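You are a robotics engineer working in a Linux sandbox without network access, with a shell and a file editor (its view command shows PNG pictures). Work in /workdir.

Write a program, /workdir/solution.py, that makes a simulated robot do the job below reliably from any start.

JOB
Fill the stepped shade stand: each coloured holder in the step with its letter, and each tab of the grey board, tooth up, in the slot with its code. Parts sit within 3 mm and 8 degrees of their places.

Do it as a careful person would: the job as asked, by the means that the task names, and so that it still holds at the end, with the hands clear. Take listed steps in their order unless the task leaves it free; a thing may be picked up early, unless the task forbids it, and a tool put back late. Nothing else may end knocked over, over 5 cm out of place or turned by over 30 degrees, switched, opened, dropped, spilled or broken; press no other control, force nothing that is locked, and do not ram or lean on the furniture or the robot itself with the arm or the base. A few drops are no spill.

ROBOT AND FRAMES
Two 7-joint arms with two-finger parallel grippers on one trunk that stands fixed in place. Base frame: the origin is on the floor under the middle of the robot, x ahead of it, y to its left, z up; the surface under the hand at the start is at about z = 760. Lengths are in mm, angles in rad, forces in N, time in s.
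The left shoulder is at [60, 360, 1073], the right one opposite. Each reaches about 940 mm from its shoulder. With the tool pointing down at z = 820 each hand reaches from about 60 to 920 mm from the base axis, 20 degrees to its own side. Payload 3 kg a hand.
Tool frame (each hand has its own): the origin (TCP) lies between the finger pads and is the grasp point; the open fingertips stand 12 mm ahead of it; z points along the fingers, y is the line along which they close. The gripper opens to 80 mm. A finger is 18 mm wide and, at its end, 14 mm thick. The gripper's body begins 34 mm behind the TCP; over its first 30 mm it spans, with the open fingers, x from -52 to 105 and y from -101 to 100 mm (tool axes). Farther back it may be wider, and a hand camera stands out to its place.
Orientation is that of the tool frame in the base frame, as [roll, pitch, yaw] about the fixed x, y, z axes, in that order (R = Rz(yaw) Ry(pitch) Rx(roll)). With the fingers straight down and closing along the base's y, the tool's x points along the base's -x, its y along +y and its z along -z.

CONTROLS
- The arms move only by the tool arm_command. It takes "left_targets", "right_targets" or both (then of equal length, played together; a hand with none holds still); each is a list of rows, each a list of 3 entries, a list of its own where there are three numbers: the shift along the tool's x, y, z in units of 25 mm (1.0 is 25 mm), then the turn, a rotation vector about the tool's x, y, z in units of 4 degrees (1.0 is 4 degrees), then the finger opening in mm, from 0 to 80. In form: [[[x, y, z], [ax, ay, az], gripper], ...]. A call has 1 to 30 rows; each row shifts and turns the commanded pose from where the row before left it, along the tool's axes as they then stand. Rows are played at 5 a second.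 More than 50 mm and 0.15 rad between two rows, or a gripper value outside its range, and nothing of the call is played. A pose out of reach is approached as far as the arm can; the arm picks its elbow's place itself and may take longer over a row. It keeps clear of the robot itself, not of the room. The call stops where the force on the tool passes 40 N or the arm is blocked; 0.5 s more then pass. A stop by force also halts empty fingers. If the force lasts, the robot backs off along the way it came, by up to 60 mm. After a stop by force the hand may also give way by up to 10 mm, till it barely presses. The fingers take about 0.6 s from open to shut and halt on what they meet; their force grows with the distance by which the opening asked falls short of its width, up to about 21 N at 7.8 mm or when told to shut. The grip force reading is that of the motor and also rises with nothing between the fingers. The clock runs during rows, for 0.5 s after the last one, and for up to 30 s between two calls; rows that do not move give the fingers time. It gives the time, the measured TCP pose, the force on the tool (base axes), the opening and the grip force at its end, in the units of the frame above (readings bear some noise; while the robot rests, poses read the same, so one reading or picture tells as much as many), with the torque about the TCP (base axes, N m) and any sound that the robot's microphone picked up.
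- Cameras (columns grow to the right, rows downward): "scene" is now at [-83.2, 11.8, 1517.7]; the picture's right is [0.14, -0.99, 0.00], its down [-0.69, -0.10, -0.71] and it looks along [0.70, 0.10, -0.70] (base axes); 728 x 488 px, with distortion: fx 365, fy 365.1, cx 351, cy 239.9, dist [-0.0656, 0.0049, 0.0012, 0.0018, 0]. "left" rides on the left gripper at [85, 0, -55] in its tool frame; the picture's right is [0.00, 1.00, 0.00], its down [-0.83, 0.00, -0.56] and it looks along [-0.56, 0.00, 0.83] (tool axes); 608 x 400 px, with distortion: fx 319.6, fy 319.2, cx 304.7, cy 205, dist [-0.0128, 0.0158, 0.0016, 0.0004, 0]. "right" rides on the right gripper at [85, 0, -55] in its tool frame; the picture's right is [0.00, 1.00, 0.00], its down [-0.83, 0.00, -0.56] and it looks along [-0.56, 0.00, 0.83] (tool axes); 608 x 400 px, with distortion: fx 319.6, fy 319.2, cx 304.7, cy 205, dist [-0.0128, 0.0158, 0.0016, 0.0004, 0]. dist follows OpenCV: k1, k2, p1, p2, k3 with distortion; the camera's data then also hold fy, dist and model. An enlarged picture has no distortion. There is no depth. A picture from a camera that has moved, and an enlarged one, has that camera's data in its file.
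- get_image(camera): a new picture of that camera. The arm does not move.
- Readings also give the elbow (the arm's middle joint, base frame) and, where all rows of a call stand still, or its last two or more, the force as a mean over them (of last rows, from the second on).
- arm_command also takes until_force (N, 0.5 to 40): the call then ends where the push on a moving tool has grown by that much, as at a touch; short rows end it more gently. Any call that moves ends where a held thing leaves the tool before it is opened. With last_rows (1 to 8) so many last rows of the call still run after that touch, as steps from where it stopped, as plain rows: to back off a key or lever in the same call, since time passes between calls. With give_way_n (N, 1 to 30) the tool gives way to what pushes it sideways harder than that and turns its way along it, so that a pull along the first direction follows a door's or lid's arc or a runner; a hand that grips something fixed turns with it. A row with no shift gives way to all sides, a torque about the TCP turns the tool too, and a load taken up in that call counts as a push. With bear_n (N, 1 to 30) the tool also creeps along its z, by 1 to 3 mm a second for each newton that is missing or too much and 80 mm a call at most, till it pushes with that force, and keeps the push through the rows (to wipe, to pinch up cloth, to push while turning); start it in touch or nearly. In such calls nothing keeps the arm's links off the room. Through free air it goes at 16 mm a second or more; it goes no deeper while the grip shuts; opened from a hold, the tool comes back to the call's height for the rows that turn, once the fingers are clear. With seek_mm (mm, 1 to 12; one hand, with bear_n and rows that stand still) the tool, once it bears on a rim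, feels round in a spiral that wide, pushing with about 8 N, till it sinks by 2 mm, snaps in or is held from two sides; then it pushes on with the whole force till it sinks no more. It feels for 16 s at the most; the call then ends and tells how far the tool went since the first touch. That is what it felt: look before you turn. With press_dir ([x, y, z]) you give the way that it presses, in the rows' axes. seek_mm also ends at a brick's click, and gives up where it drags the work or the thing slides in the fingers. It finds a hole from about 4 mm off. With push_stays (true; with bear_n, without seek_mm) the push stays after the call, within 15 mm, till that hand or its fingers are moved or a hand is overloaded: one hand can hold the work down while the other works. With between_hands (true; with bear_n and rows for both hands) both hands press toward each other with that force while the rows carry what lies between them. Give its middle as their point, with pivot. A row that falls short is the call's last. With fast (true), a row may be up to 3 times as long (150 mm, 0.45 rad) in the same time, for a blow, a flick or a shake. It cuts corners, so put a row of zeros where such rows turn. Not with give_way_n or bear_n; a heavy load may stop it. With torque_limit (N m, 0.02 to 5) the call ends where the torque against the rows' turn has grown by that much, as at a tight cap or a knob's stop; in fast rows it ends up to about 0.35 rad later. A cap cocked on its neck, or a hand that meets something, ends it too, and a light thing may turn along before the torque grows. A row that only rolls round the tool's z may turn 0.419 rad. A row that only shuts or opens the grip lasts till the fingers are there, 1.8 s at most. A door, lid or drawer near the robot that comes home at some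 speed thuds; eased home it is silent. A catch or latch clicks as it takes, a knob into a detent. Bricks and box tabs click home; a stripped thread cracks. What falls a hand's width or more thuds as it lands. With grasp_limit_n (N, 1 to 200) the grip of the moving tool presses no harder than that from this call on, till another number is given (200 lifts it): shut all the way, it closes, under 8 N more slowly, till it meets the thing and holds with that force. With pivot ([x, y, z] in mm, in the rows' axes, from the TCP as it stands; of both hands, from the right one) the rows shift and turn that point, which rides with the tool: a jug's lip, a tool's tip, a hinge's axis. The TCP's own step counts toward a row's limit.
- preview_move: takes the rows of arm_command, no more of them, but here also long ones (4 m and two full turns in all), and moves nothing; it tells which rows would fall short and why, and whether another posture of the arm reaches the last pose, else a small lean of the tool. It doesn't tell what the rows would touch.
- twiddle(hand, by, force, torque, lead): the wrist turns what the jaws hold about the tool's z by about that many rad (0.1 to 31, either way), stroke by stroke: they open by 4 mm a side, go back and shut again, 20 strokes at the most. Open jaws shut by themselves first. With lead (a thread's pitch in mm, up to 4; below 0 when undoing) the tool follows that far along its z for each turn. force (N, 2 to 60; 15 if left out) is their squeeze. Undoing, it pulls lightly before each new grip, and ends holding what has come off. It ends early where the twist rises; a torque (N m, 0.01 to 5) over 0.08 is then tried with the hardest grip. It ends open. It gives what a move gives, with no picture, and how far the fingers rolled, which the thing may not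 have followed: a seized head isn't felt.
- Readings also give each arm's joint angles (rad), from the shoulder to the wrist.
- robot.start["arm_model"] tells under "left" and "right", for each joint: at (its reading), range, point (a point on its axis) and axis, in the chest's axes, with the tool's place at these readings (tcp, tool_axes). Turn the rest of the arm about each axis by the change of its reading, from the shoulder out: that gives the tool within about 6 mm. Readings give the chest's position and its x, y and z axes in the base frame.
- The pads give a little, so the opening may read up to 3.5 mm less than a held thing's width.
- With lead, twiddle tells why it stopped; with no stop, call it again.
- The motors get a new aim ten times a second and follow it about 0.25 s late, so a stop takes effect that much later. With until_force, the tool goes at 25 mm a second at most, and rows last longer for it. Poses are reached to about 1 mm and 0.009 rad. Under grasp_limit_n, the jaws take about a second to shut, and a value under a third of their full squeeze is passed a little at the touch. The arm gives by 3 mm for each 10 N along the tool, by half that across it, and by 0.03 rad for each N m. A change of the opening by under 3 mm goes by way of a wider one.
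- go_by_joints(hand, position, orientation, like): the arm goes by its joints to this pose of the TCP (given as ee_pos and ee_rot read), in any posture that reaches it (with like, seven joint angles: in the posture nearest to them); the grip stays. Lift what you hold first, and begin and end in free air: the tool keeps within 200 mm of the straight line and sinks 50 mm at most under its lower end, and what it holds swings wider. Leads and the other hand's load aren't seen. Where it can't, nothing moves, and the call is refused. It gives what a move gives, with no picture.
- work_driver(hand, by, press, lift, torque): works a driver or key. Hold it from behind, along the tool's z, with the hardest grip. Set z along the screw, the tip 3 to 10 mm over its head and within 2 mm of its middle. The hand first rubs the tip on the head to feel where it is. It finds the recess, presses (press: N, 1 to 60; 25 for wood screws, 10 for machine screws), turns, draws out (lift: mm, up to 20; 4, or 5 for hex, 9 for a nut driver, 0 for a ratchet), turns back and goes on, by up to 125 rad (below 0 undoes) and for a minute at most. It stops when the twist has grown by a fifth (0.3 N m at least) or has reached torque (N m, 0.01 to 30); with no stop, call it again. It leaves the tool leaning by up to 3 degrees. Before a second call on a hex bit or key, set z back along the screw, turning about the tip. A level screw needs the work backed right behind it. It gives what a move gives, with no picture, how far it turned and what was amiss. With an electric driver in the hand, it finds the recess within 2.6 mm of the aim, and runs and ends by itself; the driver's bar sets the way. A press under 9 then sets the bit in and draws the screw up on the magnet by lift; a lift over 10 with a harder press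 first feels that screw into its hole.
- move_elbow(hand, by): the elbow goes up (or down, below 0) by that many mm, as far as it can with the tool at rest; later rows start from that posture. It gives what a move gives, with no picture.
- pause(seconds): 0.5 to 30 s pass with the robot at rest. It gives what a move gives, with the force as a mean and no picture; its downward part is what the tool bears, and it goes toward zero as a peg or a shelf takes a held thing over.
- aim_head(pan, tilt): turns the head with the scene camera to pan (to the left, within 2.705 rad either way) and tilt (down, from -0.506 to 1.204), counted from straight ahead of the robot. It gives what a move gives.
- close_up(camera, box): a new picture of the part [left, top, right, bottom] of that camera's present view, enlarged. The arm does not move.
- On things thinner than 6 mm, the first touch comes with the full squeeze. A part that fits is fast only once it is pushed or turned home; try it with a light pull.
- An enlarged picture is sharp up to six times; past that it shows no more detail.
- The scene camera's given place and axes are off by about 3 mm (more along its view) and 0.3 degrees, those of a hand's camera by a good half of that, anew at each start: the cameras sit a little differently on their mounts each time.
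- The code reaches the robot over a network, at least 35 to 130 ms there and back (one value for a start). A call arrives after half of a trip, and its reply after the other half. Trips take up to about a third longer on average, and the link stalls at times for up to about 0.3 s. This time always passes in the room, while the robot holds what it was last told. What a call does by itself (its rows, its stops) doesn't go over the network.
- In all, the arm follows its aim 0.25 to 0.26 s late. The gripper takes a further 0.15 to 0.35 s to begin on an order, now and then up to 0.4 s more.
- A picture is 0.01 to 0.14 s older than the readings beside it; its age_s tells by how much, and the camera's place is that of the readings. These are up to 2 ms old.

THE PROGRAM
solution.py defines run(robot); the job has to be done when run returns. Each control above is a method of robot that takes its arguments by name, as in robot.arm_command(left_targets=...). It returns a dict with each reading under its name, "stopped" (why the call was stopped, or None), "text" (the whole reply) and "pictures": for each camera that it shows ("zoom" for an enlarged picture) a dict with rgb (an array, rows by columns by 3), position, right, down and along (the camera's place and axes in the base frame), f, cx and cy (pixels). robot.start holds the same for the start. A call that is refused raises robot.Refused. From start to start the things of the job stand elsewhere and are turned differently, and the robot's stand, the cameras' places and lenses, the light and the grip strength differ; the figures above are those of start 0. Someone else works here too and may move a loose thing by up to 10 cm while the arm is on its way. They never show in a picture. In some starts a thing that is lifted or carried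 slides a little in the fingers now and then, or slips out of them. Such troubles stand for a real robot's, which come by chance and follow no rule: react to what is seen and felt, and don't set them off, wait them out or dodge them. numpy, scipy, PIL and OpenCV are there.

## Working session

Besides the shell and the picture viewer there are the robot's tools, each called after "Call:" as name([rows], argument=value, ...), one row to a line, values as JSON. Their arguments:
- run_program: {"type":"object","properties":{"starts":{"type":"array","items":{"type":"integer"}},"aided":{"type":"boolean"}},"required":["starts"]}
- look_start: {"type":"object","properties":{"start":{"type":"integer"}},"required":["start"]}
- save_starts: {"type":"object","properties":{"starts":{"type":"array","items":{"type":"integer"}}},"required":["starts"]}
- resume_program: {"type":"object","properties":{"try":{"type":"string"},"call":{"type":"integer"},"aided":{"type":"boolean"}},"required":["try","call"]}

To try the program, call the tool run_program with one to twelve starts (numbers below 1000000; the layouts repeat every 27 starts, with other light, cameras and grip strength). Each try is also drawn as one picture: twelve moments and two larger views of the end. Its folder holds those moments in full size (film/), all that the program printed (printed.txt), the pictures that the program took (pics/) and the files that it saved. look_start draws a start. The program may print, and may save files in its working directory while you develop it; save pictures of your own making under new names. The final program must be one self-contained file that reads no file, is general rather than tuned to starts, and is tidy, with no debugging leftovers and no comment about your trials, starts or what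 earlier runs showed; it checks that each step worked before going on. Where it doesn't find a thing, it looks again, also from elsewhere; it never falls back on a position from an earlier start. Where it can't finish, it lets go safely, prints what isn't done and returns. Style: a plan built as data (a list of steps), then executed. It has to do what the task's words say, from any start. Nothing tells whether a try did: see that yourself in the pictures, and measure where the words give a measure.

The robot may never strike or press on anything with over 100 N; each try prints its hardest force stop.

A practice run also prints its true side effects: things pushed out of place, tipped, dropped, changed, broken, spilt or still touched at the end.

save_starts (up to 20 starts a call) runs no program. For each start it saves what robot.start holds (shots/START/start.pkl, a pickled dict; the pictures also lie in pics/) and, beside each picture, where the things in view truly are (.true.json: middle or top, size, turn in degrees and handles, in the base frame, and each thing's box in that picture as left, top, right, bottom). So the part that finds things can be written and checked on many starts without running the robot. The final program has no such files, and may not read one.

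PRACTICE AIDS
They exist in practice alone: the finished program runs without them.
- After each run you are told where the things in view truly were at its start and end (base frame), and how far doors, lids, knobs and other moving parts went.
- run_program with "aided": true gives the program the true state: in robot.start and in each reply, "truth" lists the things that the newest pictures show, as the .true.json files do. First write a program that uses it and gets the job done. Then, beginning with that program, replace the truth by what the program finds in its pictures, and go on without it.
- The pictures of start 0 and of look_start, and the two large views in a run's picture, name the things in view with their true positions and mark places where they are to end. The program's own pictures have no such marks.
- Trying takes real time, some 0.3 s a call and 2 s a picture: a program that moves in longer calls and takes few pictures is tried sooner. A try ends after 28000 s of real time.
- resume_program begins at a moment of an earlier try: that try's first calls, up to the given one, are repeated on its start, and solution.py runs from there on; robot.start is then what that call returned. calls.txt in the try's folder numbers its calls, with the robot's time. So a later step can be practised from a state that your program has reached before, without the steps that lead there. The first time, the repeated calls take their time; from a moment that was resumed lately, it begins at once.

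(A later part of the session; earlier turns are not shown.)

```bash
cd /workdir; cat src/3_arms.py src/4_planning.py
```

```text
# ---------------------------------------------------------------------------- the arms

SIDES = {"left": 1, "right": -1}
CAMERA_MOUNT = frame_of((85, 0, -55), [(0, 1, 0), (-0.8275, 0, -0.5614), (-0.5614, 0, 0.8275)])
FINGER_TIP = 12.0
HAND_BOXES = np.array([
    block(21, 101, -108, -34), block(31, 40, -108, -70), block(13, 17, -82, -44, -41),  # body
    block(17, 15, -83, -48, 93), block(24, 7, -98, -68, 54),  # camera and its bracket
    block(25, 46, -146, -108, 0, 46), block(8, 52, -128, -108, 0, -52)], float)  # handle, cable
FINGER_BOXES = np.array([((-9, 0, -6), (9, 14.5, FINGER_TIP)), ((-10, 3, -12), (10, 19, -6)),
                         ((-10, 6, -18), (10, 23, -12)), ((-11, 6, -34), (11, 27.5, -18))], float)
HAND_SKIN = np.vstack([skin(box, 6.0) for box in HAND_BOXES])
FINGER_SKIN = np.vstack([skin(box, 3.0) for box in FINGER_BOXES])
UNDERSIDE = np.array([(np.cos(a) * np.sin(b), np.sin(a) * np.sin(b), -np.cos(b))
                      for b, count in ((0, 1), (0.4, 7), (0.8, 12), (1.2, 16), (1.57, 16))
                      for a in np.arange(count) * 2 * np.pi / count])
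ROW_LIMIT = 30
PACE = 45.0
STRAIGHTEST_ELBOW = 0.68


def both_fingers(points, opening):
    moved = points + (0, opening / 2, 0)
    return np.concatenate([moved, moved * (1, -1, 1)])


def gripper_boxes(opening):
    return np.concatenate([HAND_BOXES, np.sort(both_fingers(FINGER_BOXES, opening), axis=1)])


class Kinematics:
    """An arm's joints and bulk. Postures keep the third joint at zero, so the elbow is up."""

    def __init__(self, start, side):
        model = start["arm_model"][side]
        chest = frame_of(start["chest position"], start["chest axes"])
        self.rest, self.limits = np.array(model["at"]), np.array(model["range"])
        self.limits = self.limits + (0.12, -0.12)
        self.limits[3, 0], self.limits[5, 0] = STRAIGHTEST_ELBOW, 0.25
        self.pivots, self.axes = place(chest, model["point"]), model["axis"] @ chest[:3, :3].T
        self.axes /= norm(self.axes, axis=1, keepdims=True)
        self.tool = chest @ frame_of(model["tcp"], model["tool_axes"])
        self.twists = np.zeros((7, 4, 4))
        self.twists[:, :3, :3] = np.cross(np.eye(3), self.axes[:, None])
        self.twists[:, :3, 3] = np.cross(self.pivots, self.axes)
        wrist = self.pivots[4]
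        back = self.axes[4] * np.sign(self.axes[4] @ (self.pivots[3] - wrist))
        inward = -SIDES[side] * self.axes[5]
        self.forearm = np.array([np.r_[wrist + a * back + b * inward, radius] for a, b, radius in (
            (0, 0, 56), (0, 75, 56), (70, 75, 48), (140, 45, 52), (210, 10, 58), (280, 0, 60), (350, 0, 62))])
        self.wrist = np.array([(0, 0, -130, 51), (0, 0, -165, 49), (0, 0, -207, 53), (0, 0, -235, 50)], float)

    def links(self, postures):
        """For each joint, how the link behind it has moved from the rest posture."""
        angles = (postures - self.rest).T[..., None, None]
        twists = self.twists[:, None]
        turns = np.eye(4) + np.sin(angles) * twists + (1 - np.cos(angles)) * (twists @ twists)
        return np.array(list(itertools.accumulate(turns, np.matmul)))

    def tools(self, postures):
        return self.links(postures)[-1] @ self.tool

    def solve(self, goals):
        """A posture for each tool frame, and whether it really gets there."""
        postures = np.tile((0.0, 0.5, 0.0, 1.6, 0.0, 1.1, 0.0), (len(goals), 1))
        postures[:, 0] = np.arctan2(*(goals[:, :2, 3] - self.pivots[0, :2]).T[::-1]) * self.axes[0, 2]
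        left_over = inv(self.tools(postures)) @ goals
        postures[:, 6] = (self.axes[6] @ self.tool[:3, 2]) * np.arctan2(
            left_over[:, 1, 0] - left_over[:, 0, 1], left_over[:, 0, 0] + left_over[:, 1, 1])
        for _ in range(16):
            links = self.links(postures)
            tools = links[-1] @ self.tool
            axes = np.einsum("jnab,jb->nja", links[..., :3, :3], self.axes)
            pivots = np.einsum("jnab,jb->nja", links[..., :3, :], np.c_[self.pivots, np.ones(7)])
            effect = np.dstack([np.cross(axes, tools[:, None, :3, 3] - pivots) / 300, axes])
            effect[:, 2] = 0
            error = np.c_[(goals - tools)[:, :3, 3] / 300,
                          np.cross(tools[:, :3, :3], goals[:, :3, :3], axis=1).sum(2) / 2]
            step = np.linalg.solve(effect @ effect.transpose(0, 2, 1) + 1e-3 * np.eye(7),
                                   effect @ error[..., None])[..., 0]
            postures += step / np.maximum(1, abs(step).max(1, keepdims=True) / 0.4)
        middle = self.limits.mean(1)
        postures = (postures - middle + np.pi) % (2 * np.pi) - np.pi + middle
        within = ((postures > self.limits[:, 0]) & (postures < self.limits[:, 1])).all(1)
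        return postures, within & (abs(self.tools(postures) - goals)[:, :3].max((1, 2)) < 0.1)

    def underside(self, postures):
        """Points on the lower surface of forearm and wrist."""
        links = self.links(postures)
        balls = [place_all(frames, spheres[:, :3])[:, :, None] + spheres[:, 3:, None] * UNDERSIDE
                 for frames, spheres in ((links[4], self.forearm), (links[-1] @ self.tool, self.wrist))]
        return np.concatenate(balls, 1).reshape(len(postures), -1, 3)


class Arm:
    """One arm with its gripper and camera."""

    def __init__(self, robot, side):
        self.robot, self.side = robot, side
        self.model = Kinematics(robot.start, side)
        self.lens = Lens(robot.start["pictures"][side])
        self.read(robot.start)
        self.aim, self.opening = self.pose, 80.0

    def read(self, reply):
        self.pose = shift(*reply[self.side + "_ee_pos"])
        self.pose[:3, :3] = Rotation.from_euler("xyz", reply[self.side + "_ee_rot"]).as_matrix()
        self.posture = np.array(reply[self.side + "_joint angles"])
        self.width = float(np.clip(reply[self.side + "_gripper_width"], 0, 80))
        self.force = np.array(reply[self.side + "_force"])

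    def rows_through(self, goals, pace):
        """Rows that lead straight from goal to goal, each with the frame that it ends in."""
        at = self.aim
        for goal in goals:
            distance, angle = gap(at, goal)
            count = int(max(distance / pace, angle / 7.5)) + 1
            stride, twist = (goal - at)[:3, 3] / count, rotation_of(inv(at) @ goal) / count
            for _ in range(count):
                row = [(stride @ at[:3, :3] / 25).tolist(), (np.degrees(twist) / 4).tolist(), self.opening]
                at = shift(*stride) @ at @ spin(twist)
                yield row, at

    def play(self, goals, pace=PACE, wait=0, **options):
        """Moves through the goals and then waits some rows; gives why it stopped early, if it did."""
        steps = list(self.rows_through(list(goals) + [goals[-1]] * wait, pace))
        for batch in batches(steps, ROW_LIMIT):
            rows, ends = zip(*batch)
            reply = self.robot.arm_command(**{self.side + "_targets": list(rows)}, **options)
            self.read(reply)
            distance, angle = gap(self.pose, ends[-1])
            stopped = reply["stopped"] or ("the arm fell short" if distance > 7 or angle > 3 else None)
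            lost_track = stopped or "out of reach" in reply["text"]
            trust = 1.0 if lost_track else 1 - 0.8 / max(1.0, distance / 1.6, angle / 0.8)
            self.aim = blend(ends[-1], self.pose, trust)
            if stopped:
                return stopped
        return None

    def move(self, goals, **options):
        stopped = self.play(goals, **options)
        if stopped:
            raise Trouble(f"the {self.side} arm stopped: {stopped}")

    def aim_for(self, goal):
        """The aim that allows for the share of the present error that tends to stay."""
        return goal @ inv(blend(self.aim, self.pose, 0.45)) @ self.aim

    def settle(self, goal, point=(0, 0, 0), within=0.7):
        """Goes to a goal nearby, again and again until a point of the tool is where the goal has it."""
        for _ in range(4):
            miss = place(self.pose, point) - place(goal, point)
            if norm(miss * (1, 1, 0.6)) < within and gap(self.pose, goal)[1] < 0.8:
                return
            self.move([self.aim_for(goal)], pace=8.0, wait=1)

    def set_fingers(self, opening):
        self.opening = opening
        self.play([self.aim])

    def raise_elbow(self):
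        if abs(self.posture[2]) > 0.3:
            self.read(self.robot.move_elbow(hand=self.side, by=300))
            self.aim = self.pose

    def look(self, points=None):
        """A picture from the hand's camera, enlarged around the points if any are given."""
        camera = self.pose @ CAMERA_MOUNT
        picture = self.robot.close_up(camera=self.side, box=self.lens.box_around(camera, points))
        fingers = self.pose, gripper_boxes(self.width)[len(HAND_BOXES):]
        return View(picture["pictures"]["zoom"], self.lens, camera, [fingers])


# ---------------------------------------------------------------------------- planning moves

# Left of the board, from here back and from this height up, the arms keep out for the bench lamp.
ROOF_X, ROOF_Y, ROOF_Z = -25.0, 325.0, 1150.0
SAMPLES_PER_ROW = 4
TOUCHING = 40.0


class Terrain:
    """How high everything on the desk reaches, and the room that this leaves for an arm."""

    def __init__(self, chart, ground, board, solids):
        self.chart, self.board = chart, board
        tops = np.zeros_like(ground)
        boxes = [place(frame, corners_of(box)) for frame, boxes in solids for box in boxes]
        for corners in sorted(boxes, key=lambda corners: corners[:, 2].max()):
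            footprint = cv2.convexHull(chart.cells(corners)[:, ::-1].copy())
            cv2.fillConvexPoly(tops, footprint, corners[:, 2].max())
        self.heights = {0: np.maximum(ground, tops)}

    def over(self, points, margin):
        """The height of each point over all that lies within the margin of it."""
        if margin not in self.heights:
            self.heights[margin] = cv2.dilate(self.heights[0], disc(margin))
        return points[..., 2] - self.chart.value(self.heights[margin], points, DESK_Z)

    def room(self, points, margin):
        return self.over(points, margin).min(-1)

    def under_roof(self, underside):
        x, y, _ = np.moveaxis(place(inv(self.board), underside), -1, 0)
        return ~((x > ROOF_X) & (y > ROOF_Y) & (underside[..., 2] + 60 > ROOF_Z)).any(-1)

    def bodies(self, model, tools, openings):
        """The tool frames within reach, by number; for each the points of the fingers, those of
        hand and forearm, and how near the joints come to their limits."""
        postures, reached = model.solve(tools)
        underside = model.underside(postures)
        chosen = np.flatnonzero(reached & self.under_roof(underside))
        tools, postures = tools[chosen], postures[chosen]
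        apart = np.reshape(openings, (-1, 1, 1))[chosen] * both_fingers(0 * FINGER_SKIN, 1.0)
        fingers = place_all(tools, both_fingers(FINGER_SKIN, 0.0) + apart)
        bulk = np.hstack([place_all(tools, HAND_SKIN), underside[chosen]])
        slack = np.minimum(postures - model.limits[:, 0], model.limits[:, 1] - postures)
        return chosen, fingers, bulk, np.maximum(0, 1 - slack / 0.3).sum(1)

    def strain(self, model, tools, openings, spare=0):
        """How unwelcome each tool frame is; infinite if out of reach or touching something."""
        strain = np.full(len(tools), np.inf)
        hopeful = np.flatnonzero((tools[:, 2, 2] < 0.1) & (self.room(place_all(tools, HAND_SKIN[::20]), 4) > 2))
        for batch in batches(hopeful, 50):
            chosen, fingers, bulk, stretch = self.bodies(model, tools[batch], np.array(openings)[batch])
            free = (self.room(fingers, 1 + spare) > 0.4 + spare) & (self.room(bulk, 4 + spare) > 2 + spare)
            close = sum(self.room(points, margin + spare) < height + spare for points, margin, height in (
                (bulk, 12, 7), (bulk, 7, 4), (bulk, 7, 4), (fingers, 4, 0.4)))
            strain[batch[chosen]] = np.where(free, close + 2 * stretch, np.inf)
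        return strain

    def crowding(self, model, tools, openings):
        """Like the strain, but by degrees, so that a search can follow it; TOUCHING is too much."""
        crowding = np.full(len(tools), 10 * TOUCHING)
        chosen, fingers, bulk, stretch = self.bodies(model, tools, openings)
        crowding[chosen] = 2 * stretch
        for points, margin, height, weight in (
                (fingers, 1, 0.4, TOUCHING), (fingers, 3, 0.4, 1), (bulk, 2, 1, TOUCHING),
                (bulk, 4, 2, 4), (bulk, 6, 3, 2), (bulk, 9, 5, 1.5), (bulk, 12, 7, 1)):
            count = (self.over(points, margin) < height).sum(1)
            crowding[chosen] += weight * ((count > 0) + 0.1 * np.log1p(count))
        return crowding

    def route(self, model, keys, carried):
        """Frames that lead through the keys and over all that is in the way, and a cost for them.

        carried are the points of the fingers and their load, in the tool's frame.
        """
        postures = sweep(model, keys)
        tools, underside = model.tools(postures), model.underside(postures)
        points = np.hstack([place_all(tools, np.vstack([HAND_SKIN, carried])), underside])
        lacking = ndimage.maximum_filter1d(12 - self.room(points, 10), 2 * SAMPLES_PER_ROW + 1)
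        lifts = arch_over(np.maximum(lacking[::SAMPLES_PER_ROW], 0))
        frames = [raised(tool, lift) for tool, lift in zip(tools[::SAMPLES_PER_ROW], lifts)]
        postures, reached = model.solve(np.array(frames))
        unfit = ~(reached & self.under_roof(model.underside(postures)))
        pauses = [2 if lift > 15 else 1 for lift in lifts[[0, -1]]]
        frames = frames[:1] * pauses[0] + frames[1:-1] + frames[-1:] * pauses[1]
        return frames[int(lifts[0] == 0):] + [keys[-1]], lifts.max() + 300 * unfit.mean() + 200 * unfit.any()

    def viewpoint(self, model, target, offset, yaw):
        """The cost and the tool frame of a look at the target, from about target + offset."""
        slides = spread(0.6, 0.15)
        strays = np.array([(x, y, 0) for x in slides for y in slides])
        eyes = target + offset + strays * norm(offset)
        rays = target + (eyes - target)[:, None] * np.linspace(0.15, 1, 60)[:, None]
        eye_costs = 9 * norm(strays, axis=1) + 6 * (self.room(rays, 0) < 0)
        rolls = np.array([turn("z", roll) @ inv(CAMERA_MOUNT) for roll in range(0, 360, 15)])
        tools = (np.array([aimed(eye, target) for eye in eyes])[:, None] @ rolls).reshape(-1, 4, 4)
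        twist = abs((heading(tools[:, :2, 1].T) - 90 - yaw + 180) % 360 - 180)
        costs = np.repeat(eye_costs, len(rolls)) + 2 * np.arccos(-tools[:, 2, 2]) ** 2 + twist / 90
        for batch in batches(costs.argsort(), 50):
            total = costs[batch] + self.strain(model, tools[batch], np.full(len(batch), 80), spare=14)
            if total.min() < np.inf:
                return total.min(), tools[batch[total.argmin()]]
        return np.inf, None


def aimed(eye, target):
    """A camera frame at the eye that looks at the target."""
    along = (target - eye) / norm(target - eye)
    right = np.cross(along, (1, 0, 0.5))
    right /= norm(right)
    return frame_of(eye, [right, np.cross(along, right), along])


def sweep(model, keys):
    """Postures that lead by the joints, at an even pace, through the key frames."""
    postures = model.solve(np.array(keys))[0]

    def between(shares):
        return np.transpose([np.interp(shares, range(len(keys)), joint) for joint in postures.T])

    shares = np.linspace(0, len(keys) - 1, 37)
    tools = model.tools(between(shares))
    rows = np.cumsum([0] + [max(distance / (0.85 * PACE), angle / 7, 1e-6)
                            for distance, angle in map(gap, tools, tools[1:])])
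    samples = np.linspace(0, rows[-1], SAMPLES_PER_ROW * (int(rows[-1]) + 1) + 1)
    return between(np.interp(samples, rows, shares))


def arch_over(values):
    """The lowest curve without dips that lies over the values."""
    arch = values.copy()
    for i, j in itertools.combinations(range(len(values)), 2):
        arch[i:j + 1] = np.maximum(arch[i:j + 1], np.linspace(values[i], values[j], j + 1 - i))
    return arch


def cheapest_chain(leg_costs):
    """The nodes on the cheapest way from the first node to the last, or none if there is no way."""
    totals, before = dijkstra(np.where(np.isinf(leg_costs), 0, leg_costs), indices=0, return_predecessors=True)
    chain = [len(leg_costs) - 1]
    while np.isfinite(totals[-1]) and chain[0] != 0:
        chain.insert(0, before[chain[0]])
    return chain if chain[0] == 0 else []
```

```bash
cd /workdir; cat src/5_parts_handling.py
```

```text
# ---------------------------------------------------------------------------- how the parts are handled

FROM_ABOVE = [(-60, 0, 165)]
FROM_FRONT_OR_BACK = [(-110, 0, 125), (110, 0, 125)]


class Thing:
    """frame is where the thing was last seen, or None while that is unknown."""

    def __init__(self, name, shape):
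        self.name, self.shape, self.frame = name, shape, None

    def __str__(self):
        return self.name

    def middle(self, frame=None):
        return place(self.frame if frame is None else frame, self.shape.centre)

    def offset_from(self, frame):
        return norm(self.middle() - self.middle(frame)), gap(self.frame, frame)[1]

    def surroundings(self, frame=None, margin=0):
        outward = self.shape.corners - self.shape.centre
        corners = self.shape.centre + 1.25 * outward + margin * np.sign(outward)
        return place(self.frame if frame is None else frame, corners)


class Part(Thing):
    """A thing that is carried. berth is what it sits in; sighting is the last close view of it."""

    def __init__(self, name, shape, code):
        super().__init__(f"{name} {code}", shape)
        self.code, self.berth, self.sighting = code, None, None
        self.mishaps = self.vain_searches = 0

    def lies(self):
        return abs(self.frame[2, self.long_axis]) < 0.7

    def viewing_offsets(self):
        return FROM_ABOVE if self.lies() else FROM_FRONT_OR_BACK

    def levelled(self):
        """The frame that the part rolls into when level fingers close on it."""
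        _, first, second = np.roll(self.frame[2, :3], -self.long_axis)
        roll = np.degrees(np.arctan2(first, second)) if self.lies() else 0.0
        return self.frame @ about(self.shape.centre, turn("xyz"[self.long_axis], 45 - (roll + 45) % 90))

    def refit_held(self, grip, view):
        """The part as it sits in the fingers, where it may have slid down and swung."""
        firm = fit_shape(self.shape, self.frame, [view], self.held_doubt, self.held_reaches)
        if grip.width < TAB_HALF[1]:
            return firm  # Seen edge-on, a slide does not show; the descent feels it instead.
        tool = self.frame @ grip.frame
        slips = np.array([raised(tool @ turn("y", swing) @ inv(tool), -slide)
                          for slide in range(-2, 13) for swing in spread(self.swing, 3)])
        slid = search_shape(self.shape, self.frame, view, slips, self.held_doubt, blur=0.6, tries=2)
        return slid if slid.support > firm.support + 0.06 else firm

    def spine(self):
        """The frame in the middle of a lying part that has y along the part and x level."""
        along = self.frame[:3, self.long_axis]
        level = turn("z", heading(along) - 90)[:3, 0]
        return frame_of(self.middle(), [level, along, np.cross(level, along)])

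    def breadth(self):
        """How wide the lying part is for level fingers."""
        return float(self.widths @ abs(inv(self.levelled()) @ self.spine())[:3, 0])

    def makeshift_tools(self, choices, flip):
        """Tool frames in the spine's frame, and finger openings, for rows of choices.

        A row holds: how far along the part (a share), how far aside, how much too high, and by
        how many degrees the hand is skewed, leans along the part and rolls over it.
        """
        along, aside, high, skew, _, roll = choices.T
        breadth, slant = self.breadth(), abs(np.tan(np.radians(skew)))
        tools = np.tile(np.eye(4), (len(choices), 1, 1))
        tools[:, :3, :3] = Rotation.from_euler("ZXY", choices[:, 3:], degrees=True).as_matrix()
        tools = tools @ turn("z", flip) @ DOWN
        x, y, z = tools[:, 2, :3].T
        tips = FINGER_TIP * z - 9 * abs(x) + breadth / 2 * abs(y) + np.maximum(0, -aside * y)
        tools[:, :2, 3] = aside[:, None] * tools[:, :2, 1]
        tools[:, 1, 3] += along * (self.grippable - breadth / 2 * slant - abs(aside) / 5) - 7 * tools[:, 1, 2]
        tools[:, 2, 3] = high - self.grip_depth - tips
        return tools, breadth * np.hypot(1, slant) + 18 * slant + 2 * abs(aside) + abs(roll) / 4 + 10


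# A way to hold a part: the tool's frame in the part's, the part's width there, the finger
# openings for taking and for leaving it, and how much it is disliked. slack leads from that
# frame to the one before the fingers close, if they are to draw the part straight.
Grip = namedtuple("Grip", "frame width taking leaving cost slack", defaults=[np.eye(4)])


class Berth:
    """A place for a part: the thing that carries it, its frame on that, and how deep it goes in."""

    def __init__(self, carrier, local, depth):
        self.carrier, self.local, self.depth = carrier, local, depth

    @property
    def frame(self):
        return self.carrier.frame @ self.local


def holder_grips():
    for roll, flip, offset, lean, depth in itertools.product(
            (0, 90, 180, 270), (-90, 90), (0, -20, 20, -37, 37), spread(45, 15), (6, 8, 15)):
        if depth == 15 or roll == 0:
            rise = 12 * np.cos(np.radians(lean)) + 9 * abs(np.sin(np.radians(lean))) - depth
            frame = (shift(*HOLDER.centre) @ turn("y", roll) @ shift(0, offset, 12 + rise)
                     @ turn("x", lean) @ turn("z", flip) @ DOWN)
            yield Grip(frame, 24.0, 38.0, 31.0, abs(offset) / 30 + abs(lean) / 15 + 2 * (depth < 8))


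def tab_grips():
    """Grips on the flat of the handle and, less liked, across its edges."""
    for flip, lean in itertools.product((0, 180), spread(30, 7.5)):
        for height in (37.5, 39.5):
            frame = shift(z=height - abs(lean) / 12) @ turn("x", lean) @ turn("z", flip - 90) @ DOWN
            yield Grip(frame, 3.0, 26.0, 17.0, abs(lean) / 12 + (height - 37.5) / 2)
        for height in (40.0, 46.0):
            frame = shift(z=height) @ turn("y", lean) @ turn("z", flip) @ DOWN
            yield Grip(frame, 9.6, 17.0, 16.0, 2.3 + abs(lean) / 12 + (height - 40) / 6)


def righting_grips():
    """Slanted grips with which a lying tab can be set upright; a fingertip's corner is near the ground."""
    for (yaw, width, reach), flip, lean in itertools.product(
            ((0, 9.6, 1.5), (-90, 3.0, 3.6)), (0, 180), (30, 45, 60, 75)):
        slant = turn("y", -lean) @ DOWN
        corner = place(slant, (-9, 0, FINGER_TIP))
        frame = turn("z", yaw) @ shift(*(reach, 0, 35) - corner) @ slant @ turn("z", flip)
        yield Grip(frame, width, width + 10, width + 7, abs(lean - 55) / 15)


def presses():
    """Tool frames that set the lowest part of the closed fingertips down on the origin."""
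    tips = both_fingers(corners_of(FINGER_BOXES[0]), 0)
    for yaw, lean, roll in itertools.product(range(0, 360, 10), spread(20, 20), spread(15, 15)):
        tool = turn("z", yaw) @ turn("y", lean) @ turn("x", roll) @ DOWN
        corners = place(tool, tips)
        yield shift(*-corners[corners[:, 2] < corners[:, 2].min() + 1].mean(0)) @ tool


class Holder(Part):
    long_axis, grips = 1, list(holder_grips())
    drop, safe_entry, tolerance = 2.5, 1.5, (2.0, 3.0)
    least_support, loose_doubt = 0.6, HOLDER_DOUBT
    held_doubt, held_reaches, swing = (1, 3, 3, 4, 2, 0.5), (3.0, 2.0, 1.2, 0.8), 18
    widths, grippable, grip_depth = np.array([24.0, 100.0, 24.0]), 46.0, 3.0
    leeway = [(-1, 1), (-23, 23), (0, 5), (-20, 20), (-50, 50), (-25, 25)]
    dislikes = np.array([1, 1 / 15, 1 / 4, 1 / 4, 1 / 30, 1 / 6])

    def __init__(self, letter):
        super().__init__("holder", HOLDER, letter)

    def refit(self, frame, view, reach=6.0):
        return refit_holder(self.code, frame, view, reach)


class Tab(Part):
    long_axis, upright_grips, lying_grips = 2, list(tab_grips()), list(righting_grips())
    drop, safe_entry, tolerance = 2.5, 6.0, (3.0, 7.0)
    least_support, loose_doubt = 0.68, (0.5, 1.5, 1.5, 3, 0.7, 0.7)
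    held_doubt, held_reaches, swing = (0.7, 0.7, 0.4, 1, 1, 0.5), (1.2, 0.8), 0
    widths, grippable, grip_depth = np.array([3.0, 9.6, 57.0]), 22.0, 4.0
    leeway = [(-1, 0.5), (-23, 23), (0, 3), (-50, 50), (-35, 35), (-0.5, 0.5)]
    dislikes = np.array([1, 1 / 15, 1 / 4, 1 / 20, 1 / 10, 0])

    def __init__(self, code):
        super().__init__("tab", TAB, code)

    @property
    def grips(self):
        return self.upright_grips + self.lying_grips * bool(self.lies())

    def refit(self, frame, view, reach=3.0):
        motions = desk_motions(self.middle(frame), spread(reach, 1))
        fit = search_shape(TAB, frame, view, motions, (0.7, 0.7, 1, 2, 2, 2), blur=0.6, tries=2)
        match = code_matches(fit.frame, view)[CODES.index(self.code)]
        return Fit(fit.frame, (fit.support + match) / 2)
```

```bash
cd /workdir; sed -n 1,400p src/6_job.py
```

```text
# ---------------------------------------------------------------------------- what is where

OPEN_SPOTS = [(-70, 0), (-52, -135), (-52, 135)]


class Desk:
    """What is known of the desk and the things on it."""

    def __init__(self):
        self.board, self.stand = Thing("the board", BOARD), Thing("the stand", STAND)
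        self.holders = {letter: Holder(letter) for letter in LETTERS}
        self.tabs = {code: Tab(code) for code in CODES}
        self.parts = [*self.holders.values(), *self.tabs.values()]
        self.sockets = [Berth(self.board, shift(x, y), SOCKET_DEPTH) for x, y in SOCKETS]
        self.homes = {}
        for (letter, digit), tab in self.tabs.items():
            floor = shift(SLOT_X, SLOT_Y[digit], HOLDER_HEIGHT - SLOT_DEPTH)
            self.homes[tab] = Berth(self.holders[letter], floor, SLOT_DEPTH)
        self.chart = self.grounds = None
        self.scans = []

    def on_board(self, points):
        return place(self.board.frame, points)

    def place_of(self, frame):
        """The berth for a part that just lies at a frame."""
        return Berth(self.board, inv(self.board.frame) @ frame, 0.0)

    def solids(self, *without):
        return [(thing.frame, thing.shape.boxes) for thing in [self.board, self.stand, *self.parts]
                if thing.frame is not None and thing not in without]

    def terrain(self, without=None, lean=False):
        return Terrain(self.chart, self.grounds[lean], self.board.frame, self.solids(without))

    def draw_map(self):
        """Works out from the scans how high the clutter beside and behind the board stands."""
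        points = np.vstack([place(view.frame, cloud) for view, cloud in self.scans])
        ranges = np.concatenate([norm(cloud, axis=1) for _, cloud in self.scans])
        x, y, _ = place(inv(self.board.frame), points).T
        around = (x > -BOARD_HALF[0]) & ((x > BOARD_HALF[0]) | (abs(y) > BOARD_HALF[1]))
        around &= points[:, 2] > DESK_Z + LOWEST
        chart = Chart(self.chart.xy.mean((0, 1)), 399, 621, 3.0)
        maps = clutter_heights(clutter_edges(chart, points[around], ranges[around]))
        self.grounds = [np.float32(DESK_Z + chart.value(heights, self.chart.xy, 0)) for heights in maps]
        note("map", np.save("heights.npy", maps))

    def at_home(self, part):
        return part.berth is not None and part.berth is self.homes[part]

    def waiting_tabs(self, letters=LETTERS):
        return [tab for code, tab in self.tabs.items() if code[0] in letters and not self.at_home(tab)]

    def free_sockets(self):
        return [socket for socket in self.sockets if all(tab.berth is not socket for tab in self.parts)]

    def note_place(self, part, frame):
        """Notes where a part has been seen, and what it sits in there."""
        part.frame, part.berth = frame, None
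        for berth in [self.homes[part]] + (self.free_sockets() if isinstance(part, Tab) else []):
            if berth.carrier.frame is not None and np.less(part.offset_from(berth.frame), part.tolerance).all():
                part.frame, part.berth = berth.frame, berth
        if isinstance(part, Tab) and part.berth:
            part.sighting = None

    def relocate(self, thing, motion):
        """Notes that a thing has moved; the parts that sit in it have gone along."""
        thing.frame = motion @ thing.frame
        for part in self.parts:
            if part.berth and part.berth.carrier is thing:
                self.relocate(part, motion)

    @contextlib.contextmanager
    def supposing(self, berths):
        """Within the block, the given parts sit in the given berths."""
        truth = {part: (part.frame, part.berth) for part in berths}
        try:
            for part, berth in berths.items():
                part.frame, part.berth = berth.frame, berth
            yield
        finally:
            for part in berths:
                part.frame, part.berth = truth[part]

    def open_spots(self, part, rests):
        """Free places on the front of the board, for the part turned in each of the given ways."""
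        terrain, spots = self.terrain(part), []
        for (x, y), yaw, rest in itertools.product(OPEN_SPOTS, range(0, 360, 45), rests):
            turned = turn("z", yaw) @ rest @ shift(*-part.shape.centre)
            frame = shift(x, y, -place(turned, part.shape.corners)[:, 2].min()) @ turned
            points = place(frame, part.shape.skin)
            if terrain.room(self.on_board(points), 6) > -1 and points[:, 0].min() > -BOARD_HALF[0] - 4:
                spots.append(Berth(self.board, frame, 0.0))
        return spots

    def stops_for(self, part):
        """Free places where the part can be put down, to be taken up again in another way."""
        if isinstance(part, Tab):
            return self.free_sockets()
        return self.open_spots(part, [turn("x", pitch) for pitch in (0, 90, -90)])


# ---------------------------------------------------------------------------- moving and looking

SEARCHES = 3
SEARCH_OFFSETS = [(-50, 0, 185), (30, 95, 165), (30, -95, 165), (-115, 0, 155), (105, 0, 160)]
SEARCH_SPOTS = [(x, y, 14) for x in (-95, 10, 115) for y in spread(270, 108)]


class Lookout(Desk):
    """The robot at the desk: it moves one arm at a time through free air, and looks at things."""

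    def __init__(self, robot):
        super().__init__()
        self.robot = robot
        self.arms = [Arm(robot, side) for side in SIDES]
        self.scene_lens = Lens(robot.start["pictures"]["scene"])
        self.scene_camera = camera_frame(robot.start["pictures"]["scene"])
        self.busy_arm = self.held = self.grip = None

    @staticmethod
    def parking_place(arm):
        side = SIDES[arm.side]
        return shift(385, 450 * side, 940) @ turn("z", -45 * side) @ DOWN

    def travel(self, arm, goal, opening=None):
        """Takes an arm through free air to the goal; the other arm makes way first."""
        if self.busy_arm not in (None, arm):
            self.park()
        self.busy_arm = arm
        arm.raise_elbow()
        opening = arm.width if opening is None else opening
        carried = np.vstack([both_fingers(FINGER_SKIN, width) for width in (arm.width, opening)])
        if self.held:
            carried = np.vstack([carried, place(inv(self.grip.frame), self.held.shape.skin)])
        terrain = self.terrain(self.held)
        routes = [terrain.route(arm.model, [arm.aim, goal], carried)]
        for x, y in [(-60, 60)] if self.held else [(-190, 140), (-60, 60)]:
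            if min(cost for _, cost in routes) > 90:
                hub = self.on_board((x, y * SIDES[arm.side], 0))
                hub[2] = max(DESK_Z + 130, min(arm.aim[2, 3], goal[2, 3]))
                turning = [shift(*hub - frame[:3, 3]) @ frame for frame in (arm.aim, goal)]
                routes.append(terrain.route(arm.model, [arm.aim, *turning, goal], carried))
                note("detour", np.array([cost for _, cost in routes]))
        if not self.held:
            arm.opening = opening
        arm.move(min(routes, key=lambda route: route[1] + 2 * len(route[0]))[0], wait=1)
        if self.held:
            self.held.frame = arm.pose @ inv(self.grip.frame)

    def park(self):
        if self.busy_arm:
            self.travel(self.busy_arm, self.parking_place(self.busy_arm))
            self.busy_arm = None

    def overview(self, points=None):
        """A picture from the head, enlarged around the points if any are given."""
        self.park()
        box = self.scene_lens.box_around(self.scene_camera, points)
        picture = self.robot.close_up(camera="scene", box=box)["pictures"]["zoom"]
        return View(picture, self.scene_lens, camera_frame(picture))

    def desk_overview(self):
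        return self.overview(self.on_board(corners_of(block(200, 400, 0, 200, 50))))

    def watch(self, target, offsets, points=None, arms=None, yaw=-45, subject=None):
        """A picture of the target from a hand's camera, taken from about one of the offsets."""
        terrain = self.terrain(subject)
        choices = []
        for arm, offset in itertools.product([self.busy_arm] if self.held else arms or self.arms, offsets):
            offset = self.board.frame[:3, :3] @ offset
            cost, tool = terrain.viewpoint(arm.model, target, offset, yaw * SIDES[arm.side])
            choices.append((cost + 3 * (arm is not self.busy_arm), arm, tool))
        cost, arm, tool = min(choices, key=lambda choice: choice[0])
        if tool is None:
            raise Trouble("no hand can get to look there")
        note("watch", arm.side, target, cost, tool[:3, 3], heading(tool[:, 1]) - 90, np.degrees(np.arccos(-tool[2, 2])))
        self.travel(arm, tool, opening=80.0)
        return arm.look(points)

    def watch_from(self, arm, look, points=None):
        target, eye = np.multiply(look[:2], (1, SIDES[arm.side], 1))
        return self.watch(self.on_board(target), [eye - target], points, [arm], look[2])

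    def side_views(self, view, step, points=None):
        """Two more pictures like the one just taken, each from a step aside; fewer if there is no room."""
        arm, terrain, views = self.busy_arm, self.terrain(), []
        middle = arm.aim
        for axis in view.frame[:3, :2].T:
            tools = np.array([shift(*way * step * axis) @ middle for way in (1, -1)])
            costs = terrain.strain(arm.model, tools, (80, 80), spare=4) - tools[:, 2, 3] / step
            if np.isfinite(costs).any():
                arm.move([tools[costs.argmin()]], wait=1)
                views.append(arm.look(points))
        return views

    def for_seeing(self, thing, view):
        """The view, told which other things may hide the thing."""
        view = copy.copy(view)
        view.solids = view.solids + self.solids(thing)
        return view

    def check_carrier(self, thing, view, far=False):
        """Brings the board, or the stand with its holders, up to date; tells if the view shows it."""
        shape, view = thing.shape, copy.copy(view)
        seated = [holder for holder in self.holders.values() if thing is self.stand and self.at_home(holder)]
        for holder in seated:
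            shape = shape.joined(HOLDER, holder.berth.local[:3, 3])
        view.solids = view.solids + self.solids(thing, *seated)
        fit = find_level(shape, thing.frame, view) if far else refit_level(shape, thing.frame, view, 4.5)
        note("carrier", thing, fit.support, thing.middle(fit.frame) - thing.middle(), heading((inv(thing.frame) @ fit.frame)[:, 0]))
        if fit.support > 0.55:
            self.relocate(thing if thing is self.board else self.stand, fit.frame @ inv(thing.frame))
        return fit.support > 0.55 or (fit.support > 0.42 and thing.offset_from(fit.frame)[0] < 1)

    def search_carriers(self):
        """Finds the board and the stand anew; each look goes a little past them, for a held part."""
        missing = [self.stand, self.board]
        for past in ((0, 110, 0), (0, -110, 0), (-100, 0, 0), (100, 0, 0)):
            view = self.watch(self.stand.middle() + past, [(-90, 0, 260)], yaw=0)
            missing = [thing for thing in missing if not self.check_carrier(thing, view, far=True)]
            if not missing:
                return
        raise Trouble(f"{missing[0]} is nowhere to be seen")

    def sight(self, part, frame, offsets):
        """The part's fit near a frame, from a close look there."""
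        view = self.watch(part.middle(frame), offsets, part.surroundings(frame), subject=part)
        if isinstance(part, Holder) and self.at_home(part):
            self.check_carrier(self.stand, view)
            frame = part.frame
        part.sighting = self.for_seeing(part, view)
        fit = part.refit(frame, part.sighting)
        note("inspect", part, fit.support, part.middle(fit.frame) - part.middle(frame), np.degrees(rotation_of(inv(frame) @ fit.frame)))
        return fit

    def inspect(self, part):
        """Has a close look at a part where it is thought to be, and finds it anew if it is not there."""
        if part.frame is not None:
            fit = self.sight(part, part.frame, part.viewing_offsets())
            if fit.support > part.least_support:
                return self.note_place(part, fit.frame)
        part.berth, frame = None, None
        if part.vain_searches < SEARCHES:
            frame = self.search_holder(part) if isinstance(part, Holder) else self.search_tab(part)
        if frame is None:
            part.frame = None
            part.vain_searches += 1
            raise Trouble(f"{part} is nowhere to be seen")
        self.note_place(part, frame)

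    def search_views(self):
        """Ever new sets of pictures of the desk, first from the head and then from the hands."""
        if all(self.holders[letter].berth is None for letter in LETTERS):
            yield [view for view, _ in self.scans]
        yield [self.desk_overview()]
        for arm in self.arms:
            yield [self.watch_from(arm, look) for look in SURVEY[1:]]

    def resting_guesses(self, view, x, y, yaw):
        """Where a holder may rest that a view shows at (x, y), taken to lie on the desk."""
        guesses = [(x, y, DESK_Z + 3, yaw)]
        for _, z in STEPS:
            ground = self.stand.frame[2, 3] + z + 3
            spot = view.eye + ((x, y, DESK_Z + 18) - view.eye) * (1 - (ground - DESK_Z) / (view.eye[2] - DESK_Z - 18))
            if norm((spot - self.stand.middle())[:2]) < 85:
                guesses.append((*spot[:2], ground, yaw))
        return guesses

    def glances(self, looks, reach):
        """For each of the (spot, offset) looks that a hand can take, the spot and a picture of it."""
        for spot, offset in looks:
            try:
                view = self.watch(spot, [offset], spot + corners_of(block(reach, reach, 0, 0)))
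            except Trouble:
                continue
            yield spot, view

    def search_holder(self, holder):
        """The holder's frame, or None. It is looked for where it was, then wherever its colour shows."""
        chart = Chart(self.on_board((50, 0, 0)), 220, 460, 3.0)
        hints = [] if holder.frame is None else [(1, *holder.middle()[:2], heading(holder.frame[:, 0]))]
        spotted = (guess for views in self.search_views() for guess in guess_holder(holder.code, views, chart))
        for merit, x, y, yaw in itertools.islice(itertools.chain(hints, spotted), 6):
            spot, best = np.array([x, y, DESK_Z + 18]), Fit(None, holder.least_support)
            note("guess", holder, merit, spot)
            for _, view in self.glances(((spot, offset) for offset in SEARCH_OFFSETS[:3]), 80):
                closer = guess_holder(holder.code, [view], Chart(spot, 130, 130, 3.0))
                if not closer:
                    break
                view = self.for_seeing(holder, view)
                guesses = self.resting_guesses(view, *closer[0][1:]) + [(x, y, DESK_Z + 3, yaw)]
                fit = fit_holder(holder.code, guesses, view)
                note("search", holder, fit.support, holder.middle(fit.frame), np.degrees(rotation_of(fit.frame)))
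                if fit.support > best.support:
                    best, holder.sighting = fit, view
                if best.support > 0.75:
                    break
                spot[:2] = closer[0][1:3]
            if best.frame is not None:
                return best.frame
        return None

    def search_tab(self, tab):
        """The tab's frame, or None. It is looked for under where it was lost, then farther and farther off."""
        lost = np.append((self.board.frame if tab.frame is None else tab.frame)[:2, 3], DESK_Z + 20)
        for berth in [self.homes[tab], *self.free_sockets()]:
            if berth.carrier.frame is not None and norm((berth.frame[:3, 3] - lost)[:2]) < 20:
                fit = self.sight(tab, berth.frame, FROM_FRONT_OR_BACK)
                if fit.support > tab.least_support:
                    return fit.frame
        spots = sorted(self.on_board(SEARCH_SPOTS), key=lambda spot: norm(spot - lost))
        looks = [(lost, offset) for offset in SEARCH_OFFSETS]
        for group in batches(spots, 6):
            looks += [(spot, offset) for offset in SEARCH_OFFSETS[1:3] for spot in group]
        for spot, view in self.glances(looks, 65):
            finder = LabelFinder(tab.code, view, spot)
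            guess = finder.guess()
            note("label", tab, guess.support, spot)
            if guess.support > 0.72:
                others = self.side_views(view, 45.0, tab.surroundings(guess.frame, margin=20))
                fit = fit_tab(finder, guess.frame, others)
                note("tab found", len(others), fit.support, tab.middle(fit.frame), fit.frame[2, :3])
                if others and fit.support > tab.least_support:
                    tab.sighting = self.for_seeing(tab, view)
                    return resting_tab(fit.frame, (DESK_Z, self.board.frame[2, 3]))
        return None


# ---------------------------------------------------------------------------- handling

HOVER = 45.0

# Where a part is tried, one after another, relative to where its berth is seen; None is a fresh look.
NUDGES = [(0, 0), (0, 0), (1.5, 0), (-1.5, 0), (0, 1.8), (0, -1.8), None, (0, 0), (3, 0), (-3, 0), (0, 3.6), (0, -3.6)]

Leg = namedtuple("Leg", "arm grip berth")


class Handler(Lookout):
    """Takes parts up and puts them down."""

    def legs_to(self, part, goal):
        """The cheapest series of legs that takes the part to the berth; empty if there is none."""
        terrain = self.terrain(part)
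        frames, _, taking, leaving, dislike, _ = map(np.array, zip(*part.grips))
        dislike = dislike + np.random.default_rng(part.mishaps).random(len(frames)) * min(part.mishaps, 3)
        dislike = 6 + np.concatenate([dislike + 0.5 * (arm is not self.busy_arm) for arm in self.arms])

        def strains(frame, openings):
            return np.concatenate([terrain.strain(arm.model, frame @ frames, openings) for arm in self.arms])

        berths = [goal]
        departures = [strains(part.levelled(), taking) + dislike]
        arrivals = [strains(raised(goal.frame, part.drop), leaving)]
        if np.isinf(departures[0]).all() or np.isinf(arrivals[0]).all():
            return []
        if np.isinf(departures[0] + arrivals[0]).all():
            berths = self.stops_for(part) + berths
            at_stops = [strains(stop.frame, taking) for stop in berths[:-1]]
            departures, arrivals = departures + [strain + dislike for strain in at_stops], at_stops + arrivals
        costs = np.array(departures)[:, None] + np.array(arrivals)[None]
        chain = cheapest_chain(np.pad(costs.min(2), ((0, 1), (1, 0)), constant_values=np.inf))
        choices = [divmod(costs[a, b - 1].argmin(), len(frames)) for a, b in zip(chain, chain[1:])]
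        return [Leg(self.arms[arm], part.grips[grip], berths[b - 1]) for (arm, grip), b in zip(choices, chain[1:])]

    def makeshift_grip(self, part):
        """The arm and grip that best fit the little room round a lying part, if any does."""
        terrain, spine, found = self.terrain(part, lean=True), part.spine(), []
        in_spine = inv(spine) @ part.levelled()
        straight = np.array([1, 0, 1, 0, 1, 0])

        def cost(choices, arm, flip):
            tools, openings = part.makeshift_tools(choices.T, flip)
            swung = spine @ tools @ inv(part.makeshift_tools(choices.T * straight, flip)[0]) @ in_spine
            knocks = terrain.room(place_all(swung, part.shape.skin[::5]), 1) < -10
            return (terrain.crowding(arm.model, spine @ tools, openings) + part.dislikes @ abs(choices)
                    + 12 * knocks + TOUCHING * np.maximum(0, np.ceil(openings - 80)))

        for arm, end, flip in itertools.product(self.arms, part.leeway[0], (-90, 90)):
            bounds = [sorted((0, end))] + part.leeway[1:]
            best = differential_evolution(cost, bounds, (arm, flip), maxiter=24, popsize=16, seed=part.mishaps,
                                          polish=False, vectorized=True, updating="deferred")
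            note("makeshift", part, arm.side, flip, best.fun, best.x)
            (tool, held), (taking, _) = part.makeshift_tools(best.x * [np.ones(6), straight], flip)
            if best.fun < TOUCHING:
                found.append((arm, Grip(inv(in_spine) @ held, part.breadth(), taking, part.breadth() + 16,
                                        best.fun, inv(held) @ tool)))
        return min(found, key=lambda pair: pair[1].cost, default=(None, None))

    def makeshift_legs(self, part, goal):
        """Legs that first take a part out of a tight spot and lay it down in the open."""
        arm, grip = self.makeshift_grip(part)
        spots = self.open_spots(part, [inv(part.spine()) @ part.levelled() @ shift(*part.shape.centre)])
        if arm and spots:
            tools = np.array([raised(spot.frame, 3) @ grip.frame for spot in spots])
            strains = self.terrain(part).strain(arm.model, tools, [grip.leaving] * len(spots))
            for k in strains.argsort()[:np.isfinite(strains).sum()]:
                with self.supposing({part: spots[k]}):
                    onward = self.legs_to(part, goal)
```

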